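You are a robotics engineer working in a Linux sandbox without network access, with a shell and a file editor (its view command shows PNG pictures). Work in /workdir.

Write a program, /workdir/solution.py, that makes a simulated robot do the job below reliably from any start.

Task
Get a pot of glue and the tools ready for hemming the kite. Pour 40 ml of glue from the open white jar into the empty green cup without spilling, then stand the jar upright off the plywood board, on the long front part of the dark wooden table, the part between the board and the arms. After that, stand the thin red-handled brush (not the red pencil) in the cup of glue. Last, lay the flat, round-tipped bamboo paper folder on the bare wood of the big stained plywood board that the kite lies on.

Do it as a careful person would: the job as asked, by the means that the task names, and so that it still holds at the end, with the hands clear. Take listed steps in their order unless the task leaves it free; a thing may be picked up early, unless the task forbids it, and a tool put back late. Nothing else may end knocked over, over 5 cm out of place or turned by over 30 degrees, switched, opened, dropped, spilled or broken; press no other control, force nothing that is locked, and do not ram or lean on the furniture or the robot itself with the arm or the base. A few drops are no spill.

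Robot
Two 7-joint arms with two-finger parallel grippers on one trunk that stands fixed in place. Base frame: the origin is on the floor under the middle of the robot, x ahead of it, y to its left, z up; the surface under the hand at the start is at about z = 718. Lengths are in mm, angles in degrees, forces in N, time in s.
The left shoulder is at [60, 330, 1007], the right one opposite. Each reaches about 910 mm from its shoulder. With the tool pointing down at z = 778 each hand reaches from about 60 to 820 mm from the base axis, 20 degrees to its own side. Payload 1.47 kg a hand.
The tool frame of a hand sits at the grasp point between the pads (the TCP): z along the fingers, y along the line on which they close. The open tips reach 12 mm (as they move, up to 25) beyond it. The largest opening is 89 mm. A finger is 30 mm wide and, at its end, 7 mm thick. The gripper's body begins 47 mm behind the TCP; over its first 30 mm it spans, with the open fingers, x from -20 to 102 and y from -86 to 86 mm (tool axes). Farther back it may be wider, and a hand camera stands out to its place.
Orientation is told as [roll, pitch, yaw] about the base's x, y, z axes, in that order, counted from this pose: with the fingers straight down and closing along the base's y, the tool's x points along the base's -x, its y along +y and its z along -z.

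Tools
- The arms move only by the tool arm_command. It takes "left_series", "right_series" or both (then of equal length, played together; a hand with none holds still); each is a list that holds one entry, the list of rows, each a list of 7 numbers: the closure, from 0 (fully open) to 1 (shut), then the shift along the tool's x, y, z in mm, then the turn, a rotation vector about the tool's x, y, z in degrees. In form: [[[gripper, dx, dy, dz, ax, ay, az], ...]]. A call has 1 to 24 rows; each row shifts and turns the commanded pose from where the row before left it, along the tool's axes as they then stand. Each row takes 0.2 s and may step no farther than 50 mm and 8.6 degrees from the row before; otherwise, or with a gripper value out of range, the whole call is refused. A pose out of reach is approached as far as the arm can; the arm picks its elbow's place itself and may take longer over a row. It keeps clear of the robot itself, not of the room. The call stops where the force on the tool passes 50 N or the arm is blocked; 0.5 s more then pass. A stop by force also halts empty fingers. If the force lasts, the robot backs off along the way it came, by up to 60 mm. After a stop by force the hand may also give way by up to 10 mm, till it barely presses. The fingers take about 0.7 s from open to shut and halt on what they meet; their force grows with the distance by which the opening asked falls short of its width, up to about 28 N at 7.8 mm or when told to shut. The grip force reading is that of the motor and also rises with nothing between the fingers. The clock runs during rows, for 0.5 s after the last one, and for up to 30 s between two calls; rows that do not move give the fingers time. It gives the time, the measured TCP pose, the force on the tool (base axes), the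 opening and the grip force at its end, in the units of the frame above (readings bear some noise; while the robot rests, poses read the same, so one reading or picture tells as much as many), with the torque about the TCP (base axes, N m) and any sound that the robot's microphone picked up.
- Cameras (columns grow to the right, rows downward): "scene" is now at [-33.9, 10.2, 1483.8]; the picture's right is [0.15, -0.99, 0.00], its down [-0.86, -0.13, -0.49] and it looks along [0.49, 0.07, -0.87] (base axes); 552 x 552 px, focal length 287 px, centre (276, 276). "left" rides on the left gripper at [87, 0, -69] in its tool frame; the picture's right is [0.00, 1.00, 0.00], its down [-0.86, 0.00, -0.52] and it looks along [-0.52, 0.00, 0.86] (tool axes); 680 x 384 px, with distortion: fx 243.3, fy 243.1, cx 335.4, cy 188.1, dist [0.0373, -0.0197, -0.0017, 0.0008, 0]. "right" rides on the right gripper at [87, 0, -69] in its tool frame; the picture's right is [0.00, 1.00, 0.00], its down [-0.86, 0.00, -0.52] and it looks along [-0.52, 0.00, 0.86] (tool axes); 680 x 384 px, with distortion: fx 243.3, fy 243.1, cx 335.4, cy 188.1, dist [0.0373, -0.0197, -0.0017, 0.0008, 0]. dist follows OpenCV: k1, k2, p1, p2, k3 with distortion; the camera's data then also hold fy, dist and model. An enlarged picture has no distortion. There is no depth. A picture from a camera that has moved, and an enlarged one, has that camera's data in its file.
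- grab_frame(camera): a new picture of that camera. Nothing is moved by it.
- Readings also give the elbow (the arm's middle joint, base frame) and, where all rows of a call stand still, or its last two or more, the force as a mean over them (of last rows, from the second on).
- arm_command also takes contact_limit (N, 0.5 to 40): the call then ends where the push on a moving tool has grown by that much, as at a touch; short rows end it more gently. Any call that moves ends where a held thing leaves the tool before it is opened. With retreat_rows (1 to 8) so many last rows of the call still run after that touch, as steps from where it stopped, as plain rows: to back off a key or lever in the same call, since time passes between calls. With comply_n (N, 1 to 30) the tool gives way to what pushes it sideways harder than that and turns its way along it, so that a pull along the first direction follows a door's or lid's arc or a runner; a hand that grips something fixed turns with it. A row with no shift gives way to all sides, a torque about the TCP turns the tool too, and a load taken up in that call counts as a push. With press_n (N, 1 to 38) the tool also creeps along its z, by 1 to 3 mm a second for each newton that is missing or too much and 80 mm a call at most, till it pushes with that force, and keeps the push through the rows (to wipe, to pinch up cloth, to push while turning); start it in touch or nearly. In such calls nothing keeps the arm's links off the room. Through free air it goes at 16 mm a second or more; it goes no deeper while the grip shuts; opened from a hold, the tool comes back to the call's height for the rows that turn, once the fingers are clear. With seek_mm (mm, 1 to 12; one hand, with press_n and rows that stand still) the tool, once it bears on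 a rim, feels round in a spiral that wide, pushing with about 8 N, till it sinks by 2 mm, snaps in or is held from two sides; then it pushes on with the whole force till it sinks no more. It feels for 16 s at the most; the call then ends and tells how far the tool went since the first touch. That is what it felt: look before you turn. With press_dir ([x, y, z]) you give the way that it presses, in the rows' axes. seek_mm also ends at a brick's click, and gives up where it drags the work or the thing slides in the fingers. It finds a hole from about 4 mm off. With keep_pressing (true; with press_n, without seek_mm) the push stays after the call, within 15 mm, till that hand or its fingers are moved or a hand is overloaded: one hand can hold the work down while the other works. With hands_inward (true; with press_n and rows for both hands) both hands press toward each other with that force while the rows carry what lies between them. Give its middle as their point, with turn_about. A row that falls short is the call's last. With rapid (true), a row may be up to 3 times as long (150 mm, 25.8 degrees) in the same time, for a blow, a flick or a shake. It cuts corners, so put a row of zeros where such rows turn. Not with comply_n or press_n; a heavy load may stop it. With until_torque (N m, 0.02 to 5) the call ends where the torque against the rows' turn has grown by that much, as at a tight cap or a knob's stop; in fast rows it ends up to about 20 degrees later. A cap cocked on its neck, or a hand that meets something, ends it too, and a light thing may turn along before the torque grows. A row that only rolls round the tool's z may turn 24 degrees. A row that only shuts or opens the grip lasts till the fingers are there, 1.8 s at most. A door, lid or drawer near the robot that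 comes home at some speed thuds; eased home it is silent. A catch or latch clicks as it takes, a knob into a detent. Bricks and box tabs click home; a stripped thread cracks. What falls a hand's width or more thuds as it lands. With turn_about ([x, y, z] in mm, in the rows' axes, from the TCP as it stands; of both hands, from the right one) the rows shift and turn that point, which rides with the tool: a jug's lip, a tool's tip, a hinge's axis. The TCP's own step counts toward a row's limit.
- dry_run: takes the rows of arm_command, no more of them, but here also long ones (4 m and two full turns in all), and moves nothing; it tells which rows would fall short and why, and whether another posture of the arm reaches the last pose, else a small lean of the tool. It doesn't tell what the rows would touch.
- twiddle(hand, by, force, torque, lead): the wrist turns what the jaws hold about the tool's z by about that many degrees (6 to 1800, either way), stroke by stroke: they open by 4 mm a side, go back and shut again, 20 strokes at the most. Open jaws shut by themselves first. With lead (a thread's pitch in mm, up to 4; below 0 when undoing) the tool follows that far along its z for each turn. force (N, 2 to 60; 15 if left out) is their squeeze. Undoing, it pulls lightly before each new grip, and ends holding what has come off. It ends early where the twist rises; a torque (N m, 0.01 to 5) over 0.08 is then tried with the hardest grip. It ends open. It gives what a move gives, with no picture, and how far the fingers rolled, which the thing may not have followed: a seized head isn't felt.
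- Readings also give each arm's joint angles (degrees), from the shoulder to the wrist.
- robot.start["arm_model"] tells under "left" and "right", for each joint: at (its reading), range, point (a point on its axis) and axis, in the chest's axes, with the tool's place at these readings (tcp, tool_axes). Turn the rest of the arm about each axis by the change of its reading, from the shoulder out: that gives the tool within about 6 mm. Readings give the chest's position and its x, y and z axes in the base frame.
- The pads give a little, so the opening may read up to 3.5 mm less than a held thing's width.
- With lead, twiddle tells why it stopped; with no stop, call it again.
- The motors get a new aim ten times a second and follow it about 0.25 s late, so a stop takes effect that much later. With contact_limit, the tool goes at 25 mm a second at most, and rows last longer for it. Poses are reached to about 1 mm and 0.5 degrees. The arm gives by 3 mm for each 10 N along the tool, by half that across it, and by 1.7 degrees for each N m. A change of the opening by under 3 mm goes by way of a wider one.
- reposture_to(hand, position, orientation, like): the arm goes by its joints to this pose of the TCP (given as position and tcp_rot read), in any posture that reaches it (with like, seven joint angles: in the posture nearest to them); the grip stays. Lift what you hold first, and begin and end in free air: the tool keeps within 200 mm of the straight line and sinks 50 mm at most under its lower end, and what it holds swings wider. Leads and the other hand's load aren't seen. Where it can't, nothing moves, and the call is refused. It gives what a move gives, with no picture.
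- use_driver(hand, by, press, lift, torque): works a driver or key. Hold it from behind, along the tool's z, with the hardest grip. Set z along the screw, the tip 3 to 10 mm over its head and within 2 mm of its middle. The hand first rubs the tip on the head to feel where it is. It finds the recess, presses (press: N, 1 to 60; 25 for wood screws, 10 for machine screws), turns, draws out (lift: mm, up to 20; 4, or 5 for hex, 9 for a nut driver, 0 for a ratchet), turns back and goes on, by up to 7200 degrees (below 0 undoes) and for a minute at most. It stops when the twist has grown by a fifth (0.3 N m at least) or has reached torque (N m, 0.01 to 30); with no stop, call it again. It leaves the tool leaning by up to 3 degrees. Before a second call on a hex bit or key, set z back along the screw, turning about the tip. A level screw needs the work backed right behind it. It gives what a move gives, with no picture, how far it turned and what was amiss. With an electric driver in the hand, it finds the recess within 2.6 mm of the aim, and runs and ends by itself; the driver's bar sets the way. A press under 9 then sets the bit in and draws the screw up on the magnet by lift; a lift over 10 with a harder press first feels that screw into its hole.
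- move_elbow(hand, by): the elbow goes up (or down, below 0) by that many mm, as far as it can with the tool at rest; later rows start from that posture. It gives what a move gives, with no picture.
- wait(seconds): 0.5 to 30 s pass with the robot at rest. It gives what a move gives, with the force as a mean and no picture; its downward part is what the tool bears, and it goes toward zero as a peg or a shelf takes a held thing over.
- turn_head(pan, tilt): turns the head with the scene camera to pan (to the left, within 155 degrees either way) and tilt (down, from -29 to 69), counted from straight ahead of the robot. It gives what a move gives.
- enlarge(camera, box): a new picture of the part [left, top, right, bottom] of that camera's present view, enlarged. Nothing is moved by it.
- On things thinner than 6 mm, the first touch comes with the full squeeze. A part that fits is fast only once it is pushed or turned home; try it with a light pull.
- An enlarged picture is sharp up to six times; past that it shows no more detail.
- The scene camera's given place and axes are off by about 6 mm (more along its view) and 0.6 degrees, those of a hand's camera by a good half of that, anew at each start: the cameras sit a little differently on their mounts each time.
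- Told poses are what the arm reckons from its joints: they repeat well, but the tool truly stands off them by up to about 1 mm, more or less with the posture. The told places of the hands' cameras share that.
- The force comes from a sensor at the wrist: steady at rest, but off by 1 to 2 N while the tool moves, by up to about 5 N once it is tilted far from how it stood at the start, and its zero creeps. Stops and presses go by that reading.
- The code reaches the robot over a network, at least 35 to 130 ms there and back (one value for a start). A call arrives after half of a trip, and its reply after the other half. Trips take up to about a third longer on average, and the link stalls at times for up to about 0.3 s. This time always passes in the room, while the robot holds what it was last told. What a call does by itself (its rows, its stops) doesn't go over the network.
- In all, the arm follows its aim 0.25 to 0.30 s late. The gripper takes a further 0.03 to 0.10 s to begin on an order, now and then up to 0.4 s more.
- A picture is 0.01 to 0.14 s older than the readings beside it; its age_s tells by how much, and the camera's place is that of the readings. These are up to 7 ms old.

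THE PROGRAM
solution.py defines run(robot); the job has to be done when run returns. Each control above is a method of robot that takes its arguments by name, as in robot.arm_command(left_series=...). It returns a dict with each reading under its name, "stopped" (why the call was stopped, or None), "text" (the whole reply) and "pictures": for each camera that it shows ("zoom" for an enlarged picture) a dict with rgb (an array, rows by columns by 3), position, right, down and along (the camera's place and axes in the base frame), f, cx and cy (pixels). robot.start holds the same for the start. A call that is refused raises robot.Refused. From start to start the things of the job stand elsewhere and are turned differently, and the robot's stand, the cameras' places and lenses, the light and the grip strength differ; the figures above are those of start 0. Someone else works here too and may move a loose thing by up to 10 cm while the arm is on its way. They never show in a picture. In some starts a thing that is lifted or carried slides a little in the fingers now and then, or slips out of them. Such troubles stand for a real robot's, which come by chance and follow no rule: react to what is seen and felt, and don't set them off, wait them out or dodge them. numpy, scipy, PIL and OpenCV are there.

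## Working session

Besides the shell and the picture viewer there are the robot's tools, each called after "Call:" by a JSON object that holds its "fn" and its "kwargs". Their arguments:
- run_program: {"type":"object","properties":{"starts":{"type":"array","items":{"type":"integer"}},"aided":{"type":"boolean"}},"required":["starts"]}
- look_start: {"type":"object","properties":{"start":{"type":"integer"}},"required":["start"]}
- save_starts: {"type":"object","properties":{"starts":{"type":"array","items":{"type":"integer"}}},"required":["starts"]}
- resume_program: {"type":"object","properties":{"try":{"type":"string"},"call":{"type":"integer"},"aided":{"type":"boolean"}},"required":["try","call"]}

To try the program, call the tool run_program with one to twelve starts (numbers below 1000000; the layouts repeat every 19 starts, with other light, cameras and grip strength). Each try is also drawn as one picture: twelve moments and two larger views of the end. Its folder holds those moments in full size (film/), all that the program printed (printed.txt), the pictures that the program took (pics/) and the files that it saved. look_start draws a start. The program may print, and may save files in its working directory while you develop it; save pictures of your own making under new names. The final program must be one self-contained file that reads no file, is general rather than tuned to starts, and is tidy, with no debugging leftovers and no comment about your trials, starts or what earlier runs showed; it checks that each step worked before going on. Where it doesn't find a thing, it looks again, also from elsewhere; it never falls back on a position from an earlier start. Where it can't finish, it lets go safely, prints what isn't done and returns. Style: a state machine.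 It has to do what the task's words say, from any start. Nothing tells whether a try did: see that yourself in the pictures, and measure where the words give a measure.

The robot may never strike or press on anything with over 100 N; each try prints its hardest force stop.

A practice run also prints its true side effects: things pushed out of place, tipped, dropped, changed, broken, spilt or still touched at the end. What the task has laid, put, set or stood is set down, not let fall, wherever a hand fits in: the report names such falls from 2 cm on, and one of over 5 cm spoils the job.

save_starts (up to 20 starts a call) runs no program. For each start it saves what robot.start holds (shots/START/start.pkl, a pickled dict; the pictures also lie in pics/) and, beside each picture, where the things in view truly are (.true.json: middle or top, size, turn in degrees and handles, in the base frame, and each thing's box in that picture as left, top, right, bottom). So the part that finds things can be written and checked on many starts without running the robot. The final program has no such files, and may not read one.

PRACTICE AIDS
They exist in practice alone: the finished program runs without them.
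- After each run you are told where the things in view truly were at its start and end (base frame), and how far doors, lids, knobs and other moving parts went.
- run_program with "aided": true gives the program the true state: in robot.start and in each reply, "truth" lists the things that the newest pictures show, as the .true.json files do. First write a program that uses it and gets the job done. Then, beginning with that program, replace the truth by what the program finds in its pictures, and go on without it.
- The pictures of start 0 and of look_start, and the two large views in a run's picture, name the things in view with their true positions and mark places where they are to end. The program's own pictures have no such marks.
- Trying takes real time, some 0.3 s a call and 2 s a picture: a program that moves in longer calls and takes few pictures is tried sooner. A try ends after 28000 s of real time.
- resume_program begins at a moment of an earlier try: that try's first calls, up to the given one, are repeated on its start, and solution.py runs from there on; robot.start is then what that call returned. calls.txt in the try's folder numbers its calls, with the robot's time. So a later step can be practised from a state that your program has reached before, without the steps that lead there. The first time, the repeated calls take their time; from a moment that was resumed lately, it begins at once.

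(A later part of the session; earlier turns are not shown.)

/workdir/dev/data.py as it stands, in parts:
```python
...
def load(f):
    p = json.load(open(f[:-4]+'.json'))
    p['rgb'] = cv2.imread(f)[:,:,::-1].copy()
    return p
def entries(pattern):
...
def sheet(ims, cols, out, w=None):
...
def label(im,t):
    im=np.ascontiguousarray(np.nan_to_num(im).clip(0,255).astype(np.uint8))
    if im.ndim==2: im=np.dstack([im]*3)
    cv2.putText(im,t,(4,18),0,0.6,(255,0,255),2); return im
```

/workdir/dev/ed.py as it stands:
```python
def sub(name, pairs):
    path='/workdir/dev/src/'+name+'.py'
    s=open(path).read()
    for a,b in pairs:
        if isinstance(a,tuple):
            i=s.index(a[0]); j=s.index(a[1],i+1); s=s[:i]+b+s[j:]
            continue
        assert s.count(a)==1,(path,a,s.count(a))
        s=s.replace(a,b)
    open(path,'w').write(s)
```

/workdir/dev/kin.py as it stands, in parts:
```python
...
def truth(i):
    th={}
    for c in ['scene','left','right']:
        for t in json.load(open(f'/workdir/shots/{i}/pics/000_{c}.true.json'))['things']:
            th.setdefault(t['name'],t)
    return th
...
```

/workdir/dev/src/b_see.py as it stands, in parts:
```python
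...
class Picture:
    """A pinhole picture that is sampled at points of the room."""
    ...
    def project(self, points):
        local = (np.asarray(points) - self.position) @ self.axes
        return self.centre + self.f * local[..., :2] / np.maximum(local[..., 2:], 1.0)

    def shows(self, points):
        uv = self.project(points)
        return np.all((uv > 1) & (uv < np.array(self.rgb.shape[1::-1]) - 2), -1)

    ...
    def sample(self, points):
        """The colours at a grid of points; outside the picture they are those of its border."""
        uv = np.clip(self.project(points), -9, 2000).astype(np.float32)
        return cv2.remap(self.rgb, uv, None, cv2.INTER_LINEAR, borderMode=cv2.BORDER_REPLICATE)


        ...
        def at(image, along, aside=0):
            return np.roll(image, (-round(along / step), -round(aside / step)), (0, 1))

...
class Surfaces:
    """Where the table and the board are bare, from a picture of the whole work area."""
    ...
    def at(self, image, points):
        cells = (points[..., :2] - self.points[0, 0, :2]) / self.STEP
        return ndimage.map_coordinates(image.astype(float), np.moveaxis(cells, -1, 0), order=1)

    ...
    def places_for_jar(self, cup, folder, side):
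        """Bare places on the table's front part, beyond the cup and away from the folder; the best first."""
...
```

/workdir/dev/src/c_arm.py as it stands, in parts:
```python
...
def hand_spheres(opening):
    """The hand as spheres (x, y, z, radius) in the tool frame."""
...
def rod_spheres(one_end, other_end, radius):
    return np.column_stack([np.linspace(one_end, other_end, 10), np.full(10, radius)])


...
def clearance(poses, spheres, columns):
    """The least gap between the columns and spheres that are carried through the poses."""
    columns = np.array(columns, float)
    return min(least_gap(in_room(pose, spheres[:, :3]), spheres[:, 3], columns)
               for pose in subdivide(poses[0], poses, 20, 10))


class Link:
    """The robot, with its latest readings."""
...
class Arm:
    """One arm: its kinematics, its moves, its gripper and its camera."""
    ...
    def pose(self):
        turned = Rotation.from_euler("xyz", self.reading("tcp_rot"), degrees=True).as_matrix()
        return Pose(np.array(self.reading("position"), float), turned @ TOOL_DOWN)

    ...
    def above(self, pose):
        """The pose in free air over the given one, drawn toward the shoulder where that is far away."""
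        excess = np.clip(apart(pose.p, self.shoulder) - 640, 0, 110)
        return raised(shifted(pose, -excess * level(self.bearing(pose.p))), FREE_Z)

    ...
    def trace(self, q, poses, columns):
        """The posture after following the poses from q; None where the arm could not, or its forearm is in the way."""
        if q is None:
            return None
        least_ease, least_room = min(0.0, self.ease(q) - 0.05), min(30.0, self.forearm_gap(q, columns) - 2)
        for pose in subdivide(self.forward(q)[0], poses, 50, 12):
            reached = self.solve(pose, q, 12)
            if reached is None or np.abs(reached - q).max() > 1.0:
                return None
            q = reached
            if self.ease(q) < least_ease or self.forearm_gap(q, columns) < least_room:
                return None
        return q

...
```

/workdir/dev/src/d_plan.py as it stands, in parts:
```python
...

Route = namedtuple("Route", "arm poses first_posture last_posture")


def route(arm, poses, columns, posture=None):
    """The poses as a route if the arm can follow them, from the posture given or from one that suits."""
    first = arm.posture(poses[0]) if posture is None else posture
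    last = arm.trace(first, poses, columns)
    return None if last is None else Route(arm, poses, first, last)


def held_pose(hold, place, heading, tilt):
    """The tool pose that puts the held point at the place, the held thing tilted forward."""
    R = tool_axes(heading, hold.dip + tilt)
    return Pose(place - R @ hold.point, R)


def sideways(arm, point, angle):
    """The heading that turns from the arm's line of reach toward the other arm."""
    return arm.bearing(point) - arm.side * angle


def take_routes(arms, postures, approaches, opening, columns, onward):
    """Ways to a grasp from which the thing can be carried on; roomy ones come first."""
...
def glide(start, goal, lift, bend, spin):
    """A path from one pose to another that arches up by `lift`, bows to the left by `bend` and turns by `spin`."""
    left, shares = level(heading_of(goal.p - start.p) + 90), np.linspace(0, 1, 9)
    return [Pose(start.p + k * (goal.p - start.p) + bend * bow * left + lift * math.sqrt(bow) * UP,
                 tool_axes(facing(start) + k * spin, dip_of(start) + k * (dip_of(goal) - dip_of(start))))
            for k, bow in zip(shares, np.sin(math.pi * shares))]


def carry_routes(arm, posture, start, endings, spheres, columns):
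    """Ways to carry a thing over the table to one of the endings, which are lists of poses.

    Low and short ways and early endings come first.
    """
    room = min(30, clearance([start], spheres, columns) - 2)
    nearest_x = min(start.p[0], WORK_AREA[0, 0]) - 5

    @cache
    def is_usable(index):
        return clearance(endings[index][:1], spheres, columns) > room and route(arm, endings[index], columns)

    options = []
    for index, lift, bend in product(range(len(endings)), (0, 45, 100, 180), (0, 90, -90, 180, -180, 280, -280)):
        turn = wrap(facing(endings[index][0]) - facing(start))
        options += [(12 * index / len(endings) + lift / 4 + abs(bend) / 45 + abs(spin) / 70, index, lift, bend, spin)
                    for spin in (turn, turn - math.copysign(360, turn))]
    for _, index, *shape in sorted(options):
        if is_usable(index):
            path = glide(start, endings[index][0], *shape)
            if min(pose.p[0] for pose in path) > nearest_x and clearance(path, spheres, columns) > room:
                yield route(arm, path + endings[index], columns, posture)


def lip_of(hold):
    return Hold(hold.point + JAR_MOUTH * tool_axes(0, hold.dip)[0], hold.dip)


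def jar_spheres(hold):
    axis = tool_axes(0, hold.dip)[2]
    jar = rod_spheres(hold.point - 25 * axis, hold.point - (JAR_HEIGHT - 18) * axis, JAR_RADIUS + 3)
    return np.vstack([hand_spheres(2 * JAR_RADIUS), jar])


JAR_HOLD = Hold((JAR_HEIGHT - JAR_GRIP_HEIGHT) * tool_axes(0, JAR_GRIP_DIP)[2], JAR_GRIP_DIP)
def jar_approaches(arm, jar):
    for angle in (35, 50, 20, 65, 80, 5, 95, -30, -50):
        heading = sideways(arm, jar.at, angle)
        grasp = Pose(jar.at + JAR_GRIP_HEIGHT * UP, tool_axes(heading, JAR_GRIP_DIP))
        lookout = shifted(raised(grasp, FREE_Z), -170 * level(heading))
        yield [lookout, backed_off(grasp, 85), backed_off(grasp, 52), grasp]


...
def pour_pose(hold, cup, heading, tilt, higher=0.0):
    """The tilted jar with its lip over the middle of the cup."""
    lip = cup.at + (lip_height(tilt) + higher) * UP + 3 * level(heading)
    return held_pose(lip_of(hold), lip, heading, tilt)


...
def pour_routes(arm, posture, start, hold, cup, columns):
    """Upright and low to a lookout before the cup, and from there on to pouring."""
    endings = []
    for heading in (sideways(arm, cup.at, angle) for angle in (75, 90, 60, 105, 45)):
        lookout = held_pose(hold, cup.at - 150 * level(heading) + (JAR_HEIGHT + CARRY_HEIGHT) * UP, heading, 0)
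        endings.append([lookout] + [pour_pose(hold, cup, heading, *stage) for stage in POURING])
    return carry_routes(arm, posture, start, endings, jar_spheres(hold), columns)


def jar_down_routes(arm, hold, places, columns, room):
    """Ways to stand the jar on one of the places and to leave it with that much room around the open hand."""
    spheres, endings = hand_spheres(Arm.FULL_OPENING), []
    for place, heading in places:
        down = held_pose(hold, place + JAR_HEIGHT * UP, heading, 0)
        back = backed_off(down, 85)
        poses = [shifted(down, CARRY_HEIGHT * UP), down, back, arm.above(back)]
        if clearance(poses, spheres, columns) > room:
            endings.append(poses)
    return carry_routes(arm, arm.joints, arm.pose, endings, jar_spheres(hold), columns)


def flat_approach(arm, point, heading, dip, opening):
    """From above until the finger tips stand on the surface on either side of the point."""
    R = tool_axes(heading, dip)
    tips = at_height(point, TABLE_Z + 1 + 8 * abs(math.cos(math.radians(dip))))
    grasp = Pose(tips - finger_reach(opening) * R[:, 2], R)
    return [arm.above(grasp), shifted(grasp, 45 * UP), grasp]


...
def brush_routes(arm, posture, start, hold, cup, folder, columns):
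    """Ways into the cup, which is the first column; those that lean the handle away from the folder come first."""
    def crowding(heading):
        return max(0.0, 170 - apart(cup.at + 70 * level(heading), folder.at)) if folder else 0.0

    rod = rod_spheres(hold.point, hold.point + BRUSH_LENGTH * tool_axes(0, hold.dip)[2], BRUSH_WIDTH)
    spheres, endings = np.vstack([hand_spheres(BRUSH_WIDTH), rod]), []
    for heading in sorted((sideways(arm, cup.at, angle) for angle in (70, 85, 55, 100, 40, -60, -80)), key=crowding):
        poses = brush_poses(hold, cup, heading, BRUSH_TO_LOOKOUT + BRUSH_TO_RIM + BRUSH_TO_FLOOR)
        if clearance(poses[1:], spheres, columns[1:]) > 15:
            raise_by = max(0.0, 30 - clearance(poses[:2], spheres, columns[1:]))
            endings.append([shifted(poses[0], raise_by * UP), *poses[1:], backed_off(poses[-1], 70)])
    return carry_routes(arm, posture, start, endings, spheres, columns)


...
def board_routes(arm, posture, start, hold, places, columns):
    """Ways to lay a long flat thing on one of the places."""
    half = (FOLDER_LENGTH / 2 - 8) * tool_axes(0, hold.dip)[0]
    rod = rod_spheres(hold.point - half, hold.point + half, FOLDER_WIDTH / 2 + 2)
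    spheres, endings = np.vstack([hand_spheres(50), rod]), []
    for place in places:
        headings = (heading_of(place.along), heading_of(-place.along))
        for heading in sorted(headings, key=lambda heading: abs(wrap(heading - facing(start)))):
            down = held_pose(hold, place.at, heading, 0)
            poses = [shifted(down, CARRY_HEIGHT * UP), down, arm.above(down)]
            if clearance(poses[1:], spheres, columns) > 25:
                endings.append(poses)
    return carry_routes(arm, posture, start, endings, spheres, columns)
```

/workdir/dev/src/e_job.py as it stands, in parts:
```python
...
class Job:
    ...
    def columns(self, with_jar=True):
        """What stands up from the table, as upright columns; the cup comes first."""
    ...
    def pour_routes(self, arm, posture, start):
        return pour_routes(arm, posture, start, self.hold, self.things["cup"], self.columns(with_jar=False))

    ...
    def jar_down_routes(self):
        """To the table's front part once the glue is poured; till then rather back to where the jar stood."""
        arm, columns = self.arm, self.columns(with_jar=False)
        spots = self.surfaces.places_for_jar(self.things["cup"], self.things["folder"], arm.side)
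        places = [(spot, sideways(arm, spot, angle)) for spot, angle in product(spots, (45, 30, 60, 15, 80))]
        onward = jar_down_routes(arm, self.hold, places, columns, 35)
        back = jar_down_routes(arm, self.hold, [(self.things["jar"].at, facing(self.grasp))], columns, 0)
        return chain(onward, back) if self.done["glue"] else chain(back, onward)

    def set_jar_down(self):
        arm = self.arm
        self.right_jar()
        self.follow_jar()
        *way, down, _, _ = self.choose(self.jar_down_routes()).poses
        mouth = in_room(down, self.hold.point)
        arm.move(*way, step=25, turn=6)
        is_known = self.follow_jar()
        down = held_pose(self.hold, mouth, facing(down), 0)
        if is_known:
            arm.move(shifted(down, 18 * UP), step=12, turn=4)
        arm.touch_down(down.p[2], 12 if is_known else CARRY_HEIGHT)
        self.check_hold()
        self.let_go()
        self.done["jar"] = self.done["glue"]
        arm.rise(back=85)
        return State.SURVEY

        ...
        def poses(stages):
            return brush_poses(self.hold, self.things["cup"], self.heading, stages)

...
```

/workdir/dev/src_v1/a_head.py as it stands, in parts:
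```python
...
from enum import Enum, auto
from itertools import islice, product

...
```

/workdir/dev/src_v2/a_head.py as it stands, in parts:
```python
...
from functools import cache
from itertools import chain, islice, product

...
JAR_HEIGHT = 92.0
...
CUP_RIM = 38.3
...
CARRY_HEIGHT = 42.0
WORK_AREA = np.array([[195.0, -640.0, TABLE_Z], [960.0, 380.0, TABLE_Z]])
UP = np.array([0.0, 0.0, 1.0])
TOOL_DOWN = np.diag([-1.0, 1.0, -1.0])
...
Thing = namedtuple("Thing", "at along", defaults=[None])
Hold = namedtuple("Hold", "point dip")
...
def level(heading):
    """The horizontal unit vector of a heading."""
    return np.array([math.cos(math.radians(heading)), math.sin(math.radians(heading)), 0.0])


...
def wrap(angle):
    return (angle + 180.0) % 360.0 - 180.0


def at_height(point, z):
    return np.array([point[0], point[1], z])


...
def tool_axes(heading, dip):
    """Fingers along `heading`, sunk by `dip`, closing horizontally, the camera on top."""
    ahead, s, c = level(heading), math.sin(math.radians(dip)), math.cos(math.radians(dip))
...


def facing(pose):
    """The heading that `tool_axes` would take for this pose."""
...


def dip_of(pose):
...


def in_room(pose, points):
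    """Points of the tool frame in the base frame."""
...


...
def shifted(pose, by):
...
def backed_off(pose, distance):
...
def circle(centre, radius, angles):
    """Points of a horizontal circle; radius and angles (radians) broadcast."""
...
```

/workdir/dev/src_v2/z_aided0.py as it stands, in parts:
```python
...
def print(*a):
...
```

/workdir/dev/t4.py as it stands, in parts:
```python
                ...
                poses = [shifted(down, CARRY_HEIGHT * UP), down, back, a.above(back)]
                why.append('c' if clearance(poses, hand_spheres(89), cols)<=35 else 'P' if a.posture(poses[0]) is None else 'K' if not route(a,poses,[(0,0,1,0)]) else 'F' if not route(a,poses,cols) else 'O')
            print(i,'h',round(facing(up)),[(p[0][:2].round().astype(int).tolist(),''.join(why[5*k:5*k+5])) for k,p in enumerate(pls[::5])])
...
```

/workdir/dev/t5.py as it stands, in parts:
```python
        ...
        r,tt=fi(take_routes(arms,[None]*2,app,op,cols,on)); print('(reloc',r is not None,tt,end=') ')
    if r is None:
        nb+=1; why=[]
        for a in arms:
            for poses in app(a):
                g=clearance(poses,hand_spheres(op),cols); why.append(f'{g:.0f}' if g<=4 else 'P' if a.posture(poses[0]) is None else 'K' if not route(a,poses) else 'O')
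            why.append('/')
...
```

```bash
cd /workdir; python3 - <<'E'
import sys; sys.path.insert(0,'dev')
from ed import sub
sub('c_arm',[('min(30.0, self.forearm_gap','min(40.0, self.forearm_gap')])
sub('d_plan',[
(('def carry_routes(','def lip_of('),'''def carry_routes(arm, posture, start, endings, spheres, columns, has_room=lambda ending: True):
    """Ways to carry a thing over the table to one of the endings, which are lists of poses.

    Low and short ways and early endings come first.
    """
    room = min(30, clearance([start], spheres, columns) - 2)
    nearest_x = min(start.p[0], WORK_AREA[0, 0]) - 5

    @cache
    def is_usable(index):
        ending = endings[index]
        return clearance(ending[:1], spheres, columns) > room and has_room(ending) and route(arm, ending, columns)

    options = []
    for index, (goal, *_) in enumerate(endings):
        turn, descent = wrap(facing(goal) - facing(start)), max(0.0, start.p[2] - goal.p[2])
        for lift, bend, spin in product(LIFTS, BENDS, (turn, turn - math.copysign(360, turn))):
            cost = max(lift - descent / 2, lift / 10) / 4 + abs(bend) / 45 + abs(spin) / 70 + 12 * index / len(endings)
            options.append((cost, index, lift, bend, spin))
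    for _, index, *shape in sorted(options):
        if is_usable(index):
            path = glide(start, endings[index][0], *shape)
            if min(pose.p[0] for pose in path) > nearest_x and clearance(path, spheres, columns) > room:
                yield route(arm, path + endings[index], columns, posture)


'''),
('''Route = namedtuple("Route", "arm poses first_posture last_posture")
''','''Route = namedtuple("Route", "arm poses first_posture last_posture")
LIFTS, BENDS = (0, 45, 100, 180), (0, 90, -90, 180, -180, 280, -280)
'''),
(('    spheres, endings = hand_spheres(Arm.FULL_OPENING), []','def flat_approach'),'''    endings = []
    for place, heading in places:
        down = held_pose(hold, place + JAR_HEIGHT * UP, heading, 0)
        back = backed_off(down, 85)
        endings.append([shifted(down, CARRY_HEIGHT * UP), down, back, arm.above(back)])
    return carry_routes(arm, arm.joints, arm.pose, endings, jar_spheres(hold), columns,
                        lambda ending: clearance(ending, hand_spheres(Arm.FULL_OPENING), columns) > room)


'''),
(('''            poses = [shifted(down, CARRY_HEIGHT * UP), down, arm.above(down)]''','    return carry_routes(arm, posture, start, endings, spheres, columns)\n'),'''            endings.append([shifted(down, CARRY_HEIGHT * UP), down, arm.above(down)])
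'''),
])
s=open('dev/src/d_plan.py').read()
a='    return carry_routes(arm, posture, start, endings, spheres, columns)\n'
i=s.rindex(a); s=s[:i]+'''    return carry_routes(arm, posture, start, endings, spheres, columns,
                        lambda ending: clearance(ending[1:], spheres, columns) > 25)
'''
open('dev/src/d_plan.py','w').write(s)
E
tail -22 dev/src/d_plan.py; python3 dev/t4.py 0 0 v
```

```text
def middle_approaches(arm, thing, opening):
    return [flat_approach(arm, thing.at + shift * thing.along, heading_of(way * thing.along), dip, opening)
            for dip, shift, way in product((90, 70), (0, 25, -25, 45, -45), (1, -1))]


def middle_hold(lifted, thing):
    """The hold of a flat thing by the middle of its underside, once it is lifted straight up."""
    return Hold(in_tool(lifted, at_height(thing.at, TABLE_Z + 1 + CARRY_HEIGHT)), dip_of(lifted))


def board_routes(arm, posture, start, hold, places, columns):
    """Ways to lay a long flat thing on one of the places."""
    half = (FOLDER_LENGTH / 2 - 8) * tool_axes(0, hold.dip)[0]
    rod = rod_spheres(hold.point - half, hold.point + half, FOLDER_WIDTH / 2 + 2)
    spheres, endings = np.vstack([hand_spheres(50), rod]), []
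    for place in places:
        headings = (heading_of(place.along), heading_of(-place.along))
        for heading in sorted(headings, key=lambda heading: abs(wrap(heading - facing(start)))):
            down = held_pose(hold, place.at, heading, 0)
            endings.append([shifted(down, CARRY_HEIGHT * UP), down, arm.above(down)])
    return carry_routes(arm, posture, start, endings, spheres, columns,
                        lambda ending: clearance(ending[1:], spheres, columns) > 25)
0 | jar ('r', 63) 0.1s L0 B0 S52 h115 | back (1,) 0.0s | down [386.0, 254.0] 0.1s L45 B0 S-24 h91 cup[528, 60] F119 | brush ('r', 96) 0.1s L0 B0 S14 h110 | folder ('r', -5) 0.1s L0 B0 S-85 h-90
1 | jar ('r', 55) 0.1s L0 B0 S52 h106 | back (1,) 0.0s | down [322.0, 126.0] 0.5s L45 B0 S-1 h105 cup[510, -57] F115 | brush ('r', -87) 0.1s L0 B0 S188 h101 | folder ('r', -176) 0.1s L0 B0 S-94 h90
2 | jar ('r', 69) 0.1s L0 B0 S33 h102 | back (1,) 0.0s | down [418.0, 126.0] 0.3s L45 B0 S-6 h97 cup[564, -68] F108 | brush ('r', -90) 0.1s L0 B0 S157 h67 | folder ('r', -82) 0.1s L0 B90 S-8 h-90
3 | jar ('r', 60) 0.1s L0 B0 S64 h124 | back (1,) 0.0s | down [258.0, 318.0] 0.3s L45 B0 S-21 h103 cup[417, 80] F104 | brush ('r', -102) 0.1s L0 B0 S251 h149 | folder ('r', -101) 0.1s L0 B0 S11 h-90
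4 | jar ('r', 60) 0.1s L0 B0 S52 h112 | back (1,) 0.0s | down [386.0, 222.0] 0.2s L45 B0 S-22 h89 cup[528, 18] F121 | brush ('r', 95) 0.1s L0 B0 S12 h107 | folder ('r', -99) 0.1s L0 B0 S-21 h-120
5 | jar ('r', 55) 0.1s L0 B0 S53 h108 | back (1,) 0.0s | down [418.0, 254.0] 0.2s L45 B0 S-19 h89 cup[557, -12] F127 | brush ('r', 111) 0.1s L0 B0 S-8 h103 | folder ('r', -177) 0.2s L0 B90 S-93 h90
6 | jar ('r', 52) 0.1s L0 B0 S54 h106 | back (1,) 0.0s | down [290.0, 126.0] 0.5s L45 B0 S2 h108 cup[474, -81] F103 | brush ('r', 97) 0.1s L0 B0 S4 h101 | folder ('r', -144) 0.1s L0 B0 S24 h-120
7 | jar ('r', 57) 0.1s L0 B0 S65 h122 | back (1,) 0.0s | down [258.0, 286.0] 0.3s L45 B0 S31 h152 cup[366, -5] F41 | brush ('r', 140) 0.1s L0 B0 S-23 h117 | folder ('r', -37) 0.1s L0 B0 S-83 h-120
8 | jar ('r', 58) 0.1s L0 B0 S54 h112 | back (1,) 0.0s | down [322.0, 158.0] 0.3s L45 B0 S-5 h107 cup[501, -2] F109 | brush ('r', -89) 0.1s L0 B0 S196 h107 | folder ('r', -107) 0.1s L0 B0 S-13 h-120
9 | jar ('r', 59) 0.1s L0 B0 S52 h112 | back (1,) 0.0s | down [386.0, 222.0] 0.2s L45 B0 S-22 h89 cup[525, 17] F119 | brush ('r', -56) 0.1s L0 B0 S163 h107 | folder ('l', -170) 1.7s L0 B0 S80 h-90
10 | jar ('r', 111) 0.1s L0 B0 S3 h114 | back (1,) 0.0s | down [354.0, 254.0] 0.6s L45 B0 S-21 h93 cup[495, 20] F112 | brush ('r', 72) 0.1s L0 B0 S37 h109 | folder ('l', -157) 0.1s L0 B0 S67 h-90
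11 | jar ('r', 58) 0.1s L0 B0 S52 h110 | back (1,) 0.0s | down [322.0, 158.0] 0.4s L45 B0 S-4 h107 cup[504, -15] F109 | brush ('r', -112) 0.1s L0 B90 S217 h105 | folder ('r', -40) 0.1s L0 B0 S-50 h-90
12 | jar ('r', 58) 0.1s L0 B0 S51 h109 | back (1,) 0.0s | down [418.0, 222.0] 0.4s L45 B0 S-22 h87 cup[546, -3] F119 | brush ('r', -101) 0.1s L0 B0 S205 h104 | folder ('r', 151) 0.1s L0 B0 S-61 h90
13 | jar ('r', 55) 0.1s L0 B0 S53 h109 | back (1,) 0.0s | down [322.0, 158.0] 0.5s L45 B0 S-2 h107 cup[519, -26] F119 | brush ('r', 101) 0.1s L0 B0 S3 h104 | folder ('r', 57) 0.1s L0 B90 S33 h90
14 | jar ('r', 58) 0.1s L0 B0 S67 h125 | back (1,) 0.0s | down [258.0, 254.0] 0.2s L45 B0 S26 h151 cup[325, -9] F44 | brush ('r', -99) 0.1s L0 B0 S219 h120 | folder ('l', 78) 0.1s L0 B0 S-18 h60
15 | jar ('r', 55) 0.1s L0 B0 S52 h107 | back (1,) 0.0s | down [386.0, 158.0] 0.3s L45 B0 S-6 h101 cup[555, -23] F115 | brush ('l', 100) 0.1s L0 B90 S-205 h-105 | folder ('r', 22) 0.1s L0 B90 S68 h90
16 | jar ('r', 57) 0.1s L0 B0 S66 h122 | back (1,) 0.0s | down [258.0, 222.0] 0.2s L45 B0 S28 h150 cup[330, -37] F40 | brush ('r', -87) 0.1s L0 B0 S204 h117 | folder ('r', -159) 0.1s L0 B0 S69 h-90
17 | jar ('r', 60) 0.1s L0 B0 S53 h114 | back (1,) 0.0s | down [354.0, 222.0] 0.2s L45 B0 S-22 h92 cup[492, 14] F110 | brush ('r', -77) 0.1s L0 B0 S201 h124 | folder ('r', 117) 0.1s L0 B0 S-27 h90
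18 | jar ('r', 63) 0.1s L0 B0 S64 h127 | back (1,) 0.0s | down [418.0, 254.0] 0.4s L45 B0 S11 h139 cup[369, 70] F76 | brush ('r', -88) 0.1s L0 B0 S210 h122 | folder ('r', 86) 0.1s L0 B0 S4 h90
```

```bash
cd /workdir; cat > dev/t6.py <<'E'
import pickle, time, types, sys
sys.path.insert(0,'/workdir/dev')
from kin import truth
from data import *
exec(''.join(open('/workdir/dev/src/'+n+'.py').read() for n in ('a_head','b_see','c_arm','d_plan')))
def fi(g):
    t=time.time(); r=next(filter(None,g),None); return r, round(time.time()-t,1)
SURF={}
for e in entries('010*'):
    if e['camera']=='scene' and e['state']=='SURVEY' and e['k']==1 and e['done']==3: SURF.setdefault(e['truth']['board']['top'][1],e)
SURF={k:Surfaces(Picture(load(e['file']))) for k,e in SURF.items()}
for i in map(int,sys.argv[1].split(',')):
    robot=types.SimpleNamespace(start=pickle.load(open(f'/workdir/shots/{i}/start.pkl','rb')))
    L=Link(robot); arms=[Arm(L,n) for n in ('right','left')]
    T=truth(i); S=SURF[T['plywood work board']['top'][1]]
    def th(n): return Thing(at_height(T[n]['centre'],719 if 'jar' in n else 718), level(T[n]['yaw']))
    jar,cup,br,fo=map(th,('glue jar','rinse cup','glue brush','bamboo paper folder'))
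    cols=[(*cup.at[:2],CUP_RIM,803)]+S.columns()
    on=lambda a,q,st:pour_routes(a,q,st,JAR_HOLD,cup,cols)
    r,t=fi(take_routes(arms,[None]*2,lambda a:jar_approaches(a,jar),89,cols,on))
    a=r.arm; st=shifted(r.poses[-1],42*UP); pr,t=fi(on(a,r.last_posture,st)); out=[]
    S.table=S.table|(S.points[...,0]<540)&(S.points[...,0]>200)&(S.points[...,1]>-150)
    for dip,h in ((0,55),(6,55),(12,55),(35,55),(45,55),(22,15),(5,20)):
        hold=Hold(h*tool_axes(0,dip)[2],dip)
        up=pour_pose(hold,cup,facing(pr.poses[-1]),0,15); q=a.trace(pr.last_posture,pr.poses[::-1][:4]+[up],[(0,0,1,0)])
        if q is None: out.append((dip,h,'NOQ')); continue
        L.readings[a.name+'_joint angles']=np.degrees(q); L.readings[a.name+'_position']=up.p; L.readings[a.name+'_tcp_rot']=Rotation.from_matrix(up.R@TOOL_DOWN).as_euler('xyz',degrees=True)
        pls=[(s,sideways(a,s,tt)) for s,tt in product(S.places_for_jar(cup,fo,a.side),(45,30,60,15,80))]
        d,t=fi(jar_down_routes(a,hold,pls,cols,35))
        b,tb=fi(jar_down_routes(a,hold,[(jar.at,facing(st))],cols,0)); out.append((dip,h,'D' if d else '-',t,'B' if b else '-'))
    print(i,*out)
E
python3 dev/t6.py 0,3,6,7,10,14,16,18
```

```text
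0 (0, 55, 'D', 0.5, '-') (6, 55, 'D', 0.6, 'B') (12, 55, 'D', 0.6, 'B') (35, 55, 'D', 0.1, 'B') (45, 55, 'D', 0.2, 'B') (22, 15, 'D', 0.1, 'B') (5, 20, 'D', 0.7, 'B')
3 (0, 55, 'D', 0.9, '-') (6, 55, '-', 4.9, '-') (12, 55, 'D', 1.9, 'B') (35, 55, 'D', 0.1, 'B') (45, 55, 'D', 0.2, 'B') (22, 15, 'D', 0.1, 'B') (5, 20, 'D', 1.7, 'B')
6 (0, 55, '-', 2.4, '-') (6, 55, '-', 6.2, 'B') (12, 55, '-', 7.9, 'B') (35, 55, 'D', 0.1, 'B') (45, 55, 'D', 0.2, 'B') (22, 15, 'D', 0.2, 'B') (5, 20, '-', 6.1, 'B')
7 (0, 55, '-', 1.4, '-') (6, 55, 'D', 1.2, 'B') (12, 55, 'D', 0.5, 'B') (35, 55, 'D', 0.2, 'B') (45, 55, 'D', 0.2, 'B') (22, 15, 'D', 0.1, 'B') (5, 20, 'D', 0.4, 'B')
10 (0, 55, '-', 3.4, '-') (6, 55, 'D', 2.4, '-') (12, 55, 'D', 0.5, 'B') (35, 55, 'D', 0.1, 'B') (45, 55, 'D', 0.2, 'B') (22, 15, 'D', 0.1, 'B') (5, 20, 'D', 0.5, 'B')
14 (0, 55, 'D', 1.3, '-') (6, 55, 'D', 0.5, 'B') (12, 55, 'D', 0.1, 'B') (35, 55, 'D', 0.2, 'B') (45, 55, 'D', 0.2, 'B') (22, 15, 'D', 0.1, 'B') (5, 20, 'D', 0.1, 'B')
16 (0, 55, '-', 1.0, '-') (6, 55, 'D', 0.2, 'B') (12, 55, 'D', 0.2, 'B') (35, 55, 'D', 0.2, 'B') (45, 55, 'D', 0.2, 'B') (22, 15, 'D', 0.1, 'B') (5, 20, 'D', 0.2, 'B')
18 (0, 55, '-', 1.8, '-') (6, 55, '-', 2.1, 'B') (12, 55, 'D', 1.1, 'B') (35, 55, 'D', 0.1, 'B') (45, 55, 'D', 0.2, 'B') (22, 15, 'D', 0.1, 'B') (5, 20, 'D', 1.1, 'B')<sys>:0: UserWarning: Gimbal lock detected. Setting third angle to zero since it is not possible to uniquely determine all angles.
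```

```bash
cd /workdir; python3 - <<'E'
import sys; sys.path.insert(0,'dev')
from ed import sub
sub('d_plan',[
('def jar_down_routes(arm, hold, places, columns, room):','def jar_down_routes(arm, hold, places, columns, room, tilt):'),
('down = held_pose(hold, place + JAR_HEIGHT * UP, heading, 0)','down = held_pose(hold, place + JAR_HEIGHT * UP, heading, tilt)'),
])
sub('e_job',[
(('        """To the table\'s front part once','    def set_jar_down'),'''        """To the table's front part once the glue is poured; till then rather back to where the jar stood.

        A jar that has turned too far in the fingers is set on the edge of its base.
        """
        arm, columns = self.arm, self.columns(with_jar=False)
        spots = self.surfaces.places_for_jar(self.things["cup"], self.things["folder"], arm.side)
        onward = [(spot, sideways(arm, spot, angle)) for spot, angle in product(spots, (45, 30, 60, 15, 80))], 35
        back = [(self.things["jar"].at, facing(self.grasp))], 0
        for tilt, (places, room) in product((0, 12), (onward, back) if self.done["glue"] else (back, onward)):
            yield from jar_down_routes(arm, self.hold, places, columns, room, tilt)

'''),
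('''        mouth = in_room(down, self.hold.point)
''','''        mouth, tilt = in_room(down, self.hold.point), dip_of(down) - self.hold.dip
'''),
('down = held_pose(self.hold, mouth, facing(down), 0)','down = held_pose(self.hold, mouth, facing(down), tilt)'),
])
sub('a_head',[('from itertools import chain, islice, product','from itertools import islice, product')])
for f in ('dev/t4.py','dev/t6.py'):
    s=open(f).read().replace('cols,35))','cols,35,0))').replace('],cols,0))','],cols,0,0))'); open(f,'w').write(s)
E
grep -n "chain" dev/src/[a-e]*.py
cat > dev/p1.py <<'E'
import sys; sys.path.insert(0,'/workdir/dev')
from data import *
exec(''.join(open('/workdir/dev/src/'+n+'.py').read() for n in ('a_head','b_see','c_arm','d_plan')))
ims=[]
for e in entries('015_start3'):
    P=Picture(load(e['file']))
    c=np.array([650,205,740.])
    if P.shows(c) and len(ims)<12 and (e['camera']!='scene' or len(ims)<2):
        uv=P.project(c); sc=np.linalg.norm(P.project(c+100*P.axes[:,0])-uv)
        im=np.ascontiguousarray(P.rgb.astype(np.uint8))
        for z in range(718,820,20): cv2.circle(im,tuple(P.project([650,205,z]).astype(int).tolist()),2,(255,0,0),-1)
        M=np.array([[150/sc,0,200-uv[0]*150/sc],[0,150/sc,200-uv[1]*150/sc]])
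        ims.append(label(cv2.warpAffine(im,M,(400,400)),f"{e['n']} {e['camera']} {P.position.round()}"))
sheet(ims,4,'/workdir/pics/m.png')
E
python3 dev/p1.py
```

```text
(no output)
```

View /workdir/pics/m.png

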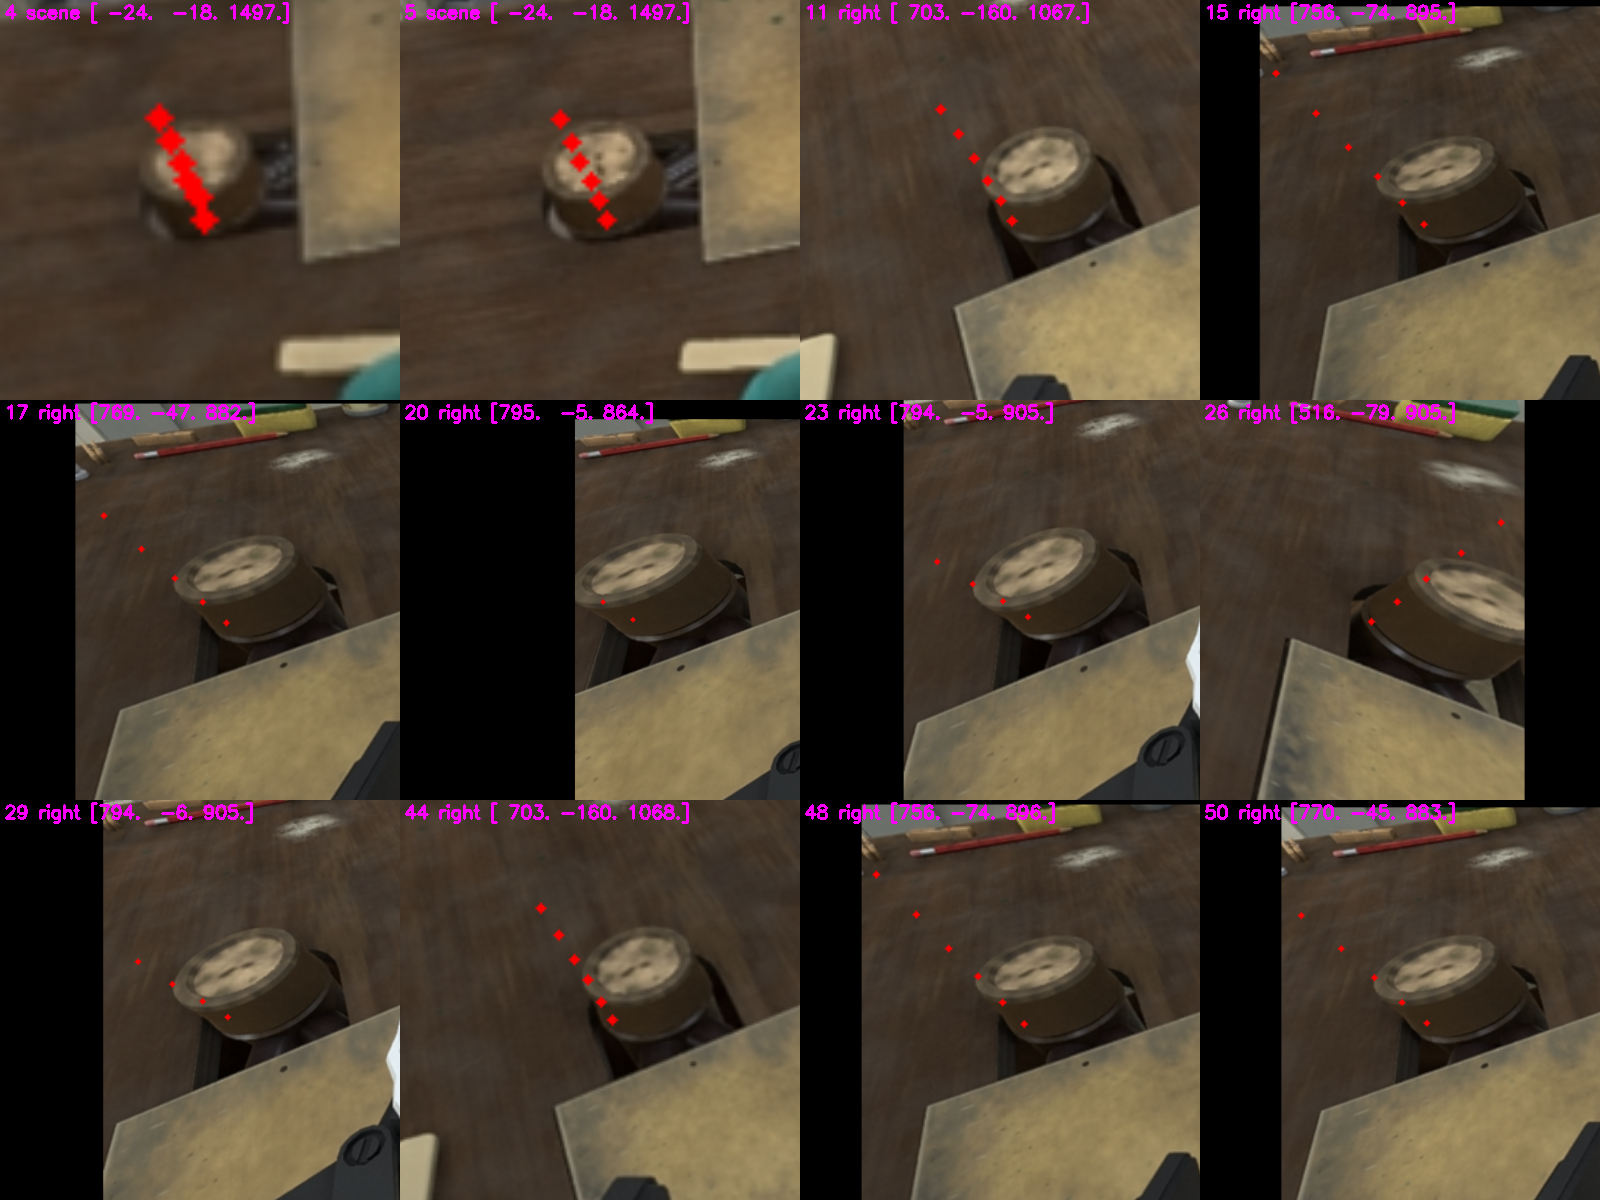

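```bash
cd /workdir; python3 - <<'E'
s=open('dev/t5.py').read()
s=s.replace("    if r is None:\n        nb+=1","""    if r:
        st=shifted(r.poses[-1],42*UP); c=next(filter(None,on(r.arm,r.last_posture,st)))
        posts=[(685,yb+380,42,760),(650,yb-400,42,760)]
        sp=hand_spheres(op)
        if what!='jar': sp=np.vstack([sp,rod_spheres([-140 if what=='brush' else -75,0,22],[40 if what=='brush' else 75,0,22],8)])
        else: sp=jar_spheres(JAR_HOLD)
        g1,g2=clearance(r.poses,hand_spheres(op),posts),clearance(c.poses[:10],sp,posts)
        if min(g1,g2)<12: print('POST',i,yb,r.arm.name,t.at[:2].round(),round(g1),round(g2))
    if r is None:
        nb+=1""").replace("route(a,poses) else","route(a,poses,cols) else")
open('dev/t5.py','w').write(s)
E
(timeout 550 python3 dev/t5.py brush 1 200 100 40 > /tmp/a.txt 2>&1 &) ; timeout 280 python3 dev/t5.py folder 1 150 100 40; timeout 250 python3 dev/t5.py jar 1 120 100 40; cat /tmp/a.txt
```

```text
folder bad 0 of 150 time q50/90/max [0.1 0.2 6.4]
POST 8 -230.0 left [829.  48.] 1 -15
POST 15 -230.0 left [849.  28.] -6 -13
POST 4 -230.0 left [685.  56.] -9 -4
POST 3 -180.0 left [859.  60.] 13 -8
POST 5 -230.0 left [841.  15.] -5 -15
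POST 2 -280.0 left [717. -44.] -22 -6
POST 10 -180.0 left [630.  67.] 9 35
POST 15 -230.0 left [849.  24.] -4 -12
13 yb -230.0 at [911. -44.] -74 cup [519. -26.] KKKPPKPKK/ccKccKcKP/ 0.5
POST 3 -180.0 left [800. 120.] -22 -18
2 yb -280.0 at [659. -73.] -156 cup [564. -68.] ccccccccc/ccccccPcc/ 0.1
POST 18 -180.0 left [835.  49.] 1 12
3 yb -180.0 at [882.  -6.] 90 cup [417.  80.] KKKPPKPKK/KKKPcKcKK/ 0.5
POST 18 -180.0 right [740. 112.] 9 28
POST 2 -280.0 left [738. -53.] -21 -7
POST 9 -230.0 left [861.  23.] -1 -18
15 yb -230.0 at [876.   7.] -33 cup [555. -23.] KKKPPKcKK/KKKccKcKK/ 0.3
5 yb -230.0 at [905. -65.] -82 cup [557. -12.] KKKPPKPKK/ccKccKcKP/ 0.5
POST 17 -230.0 left [658.  19.] 3 29
POST 2 -280.0 left [775.  -9.] -22 -14
jar bad 5 of 120 time q50/90/max [0.1 0.1 2. ]
POST 15 -230.0 left [714. 115.] -14 -5
POST 15 -230.0 left [657.  90.] -14 -5
POST 6 -280.0 left [676. -20.] 10 -1
POST 15 -230.0 left [714. 111.] -14 -5
POST 6 -280.0 right [665. -21.] 12 -5
(reloc True 0.5) POST 18 -180.0 right [657.  90.] 91 -5
POST 15 -230.0 left [721. 114.] -14 -5
POST 15 -230.0 right [620.  58.] 11 21
POST 18 -180.0 right [680.  90.] 89 -5
(reloc True 0.1) POST 15 -230.0 left [723.  65.] -14 -5
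(reloc True 0.1) POST 18 -180.0 right [674. 103.] 80 -5
(reloc True 0.1) (reloc True 0.1) (reloc True 0.6) POST 15 -230.0 left [670.  84.] -14 -5
brush bad 0 of 200 time q50/90/max [0.1 0.1 0.5]
```

```bash
cd /workdir; cat > dev/p2.py <<'E'
import sys; sys.path.insert(0,'/workdir/dev')
from data import *
exec(''.join(open('/workdir/dev/src/'+n+'.py').read() for n in ('a_head','b_see','c_arm','d_plan')))
ims=[]; n=0
for e in entries(sys.argv[1]):
    if e['camera']=='scene' and e['state']=='SURVEY' and e['k']==1 and e['done'] in eval(sys.argv[2]):
        P=Picture(load(e['file'])); S=Surfaces(P)
        rgb=cv2.resize(P.sample(S.points),None,fx=2,fy=2); m=np.zeros(S.table.shape+(3,),np.uint8)
        m[S.table]=(90,50,20); m[S.board]=(220,200,90); m[S.black]=(0,0,255)
        m=cv2.resize(m,None,fx=2,fy=2,interpolation=0)
        for x,y,r,top in S.columns():
            c=(round((y-S.points[0,0,1])/2),round((x-S.points[0,0,0])/2))
            for im in (m,rgb): cv2.circle(im,c,round(r/2),(255,0,0),1)
        ims+=[label(rgb[::-1,::-1],e['run'])]+([m[::-1,::-1]] if len(sys.argv)<4 else [])
sheet(ims[:16],4,'/workdir/pics/m.png',2000)
E
python3 dev/p2.py '01[45]*' '[0]'
```

```text
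(no output)
```

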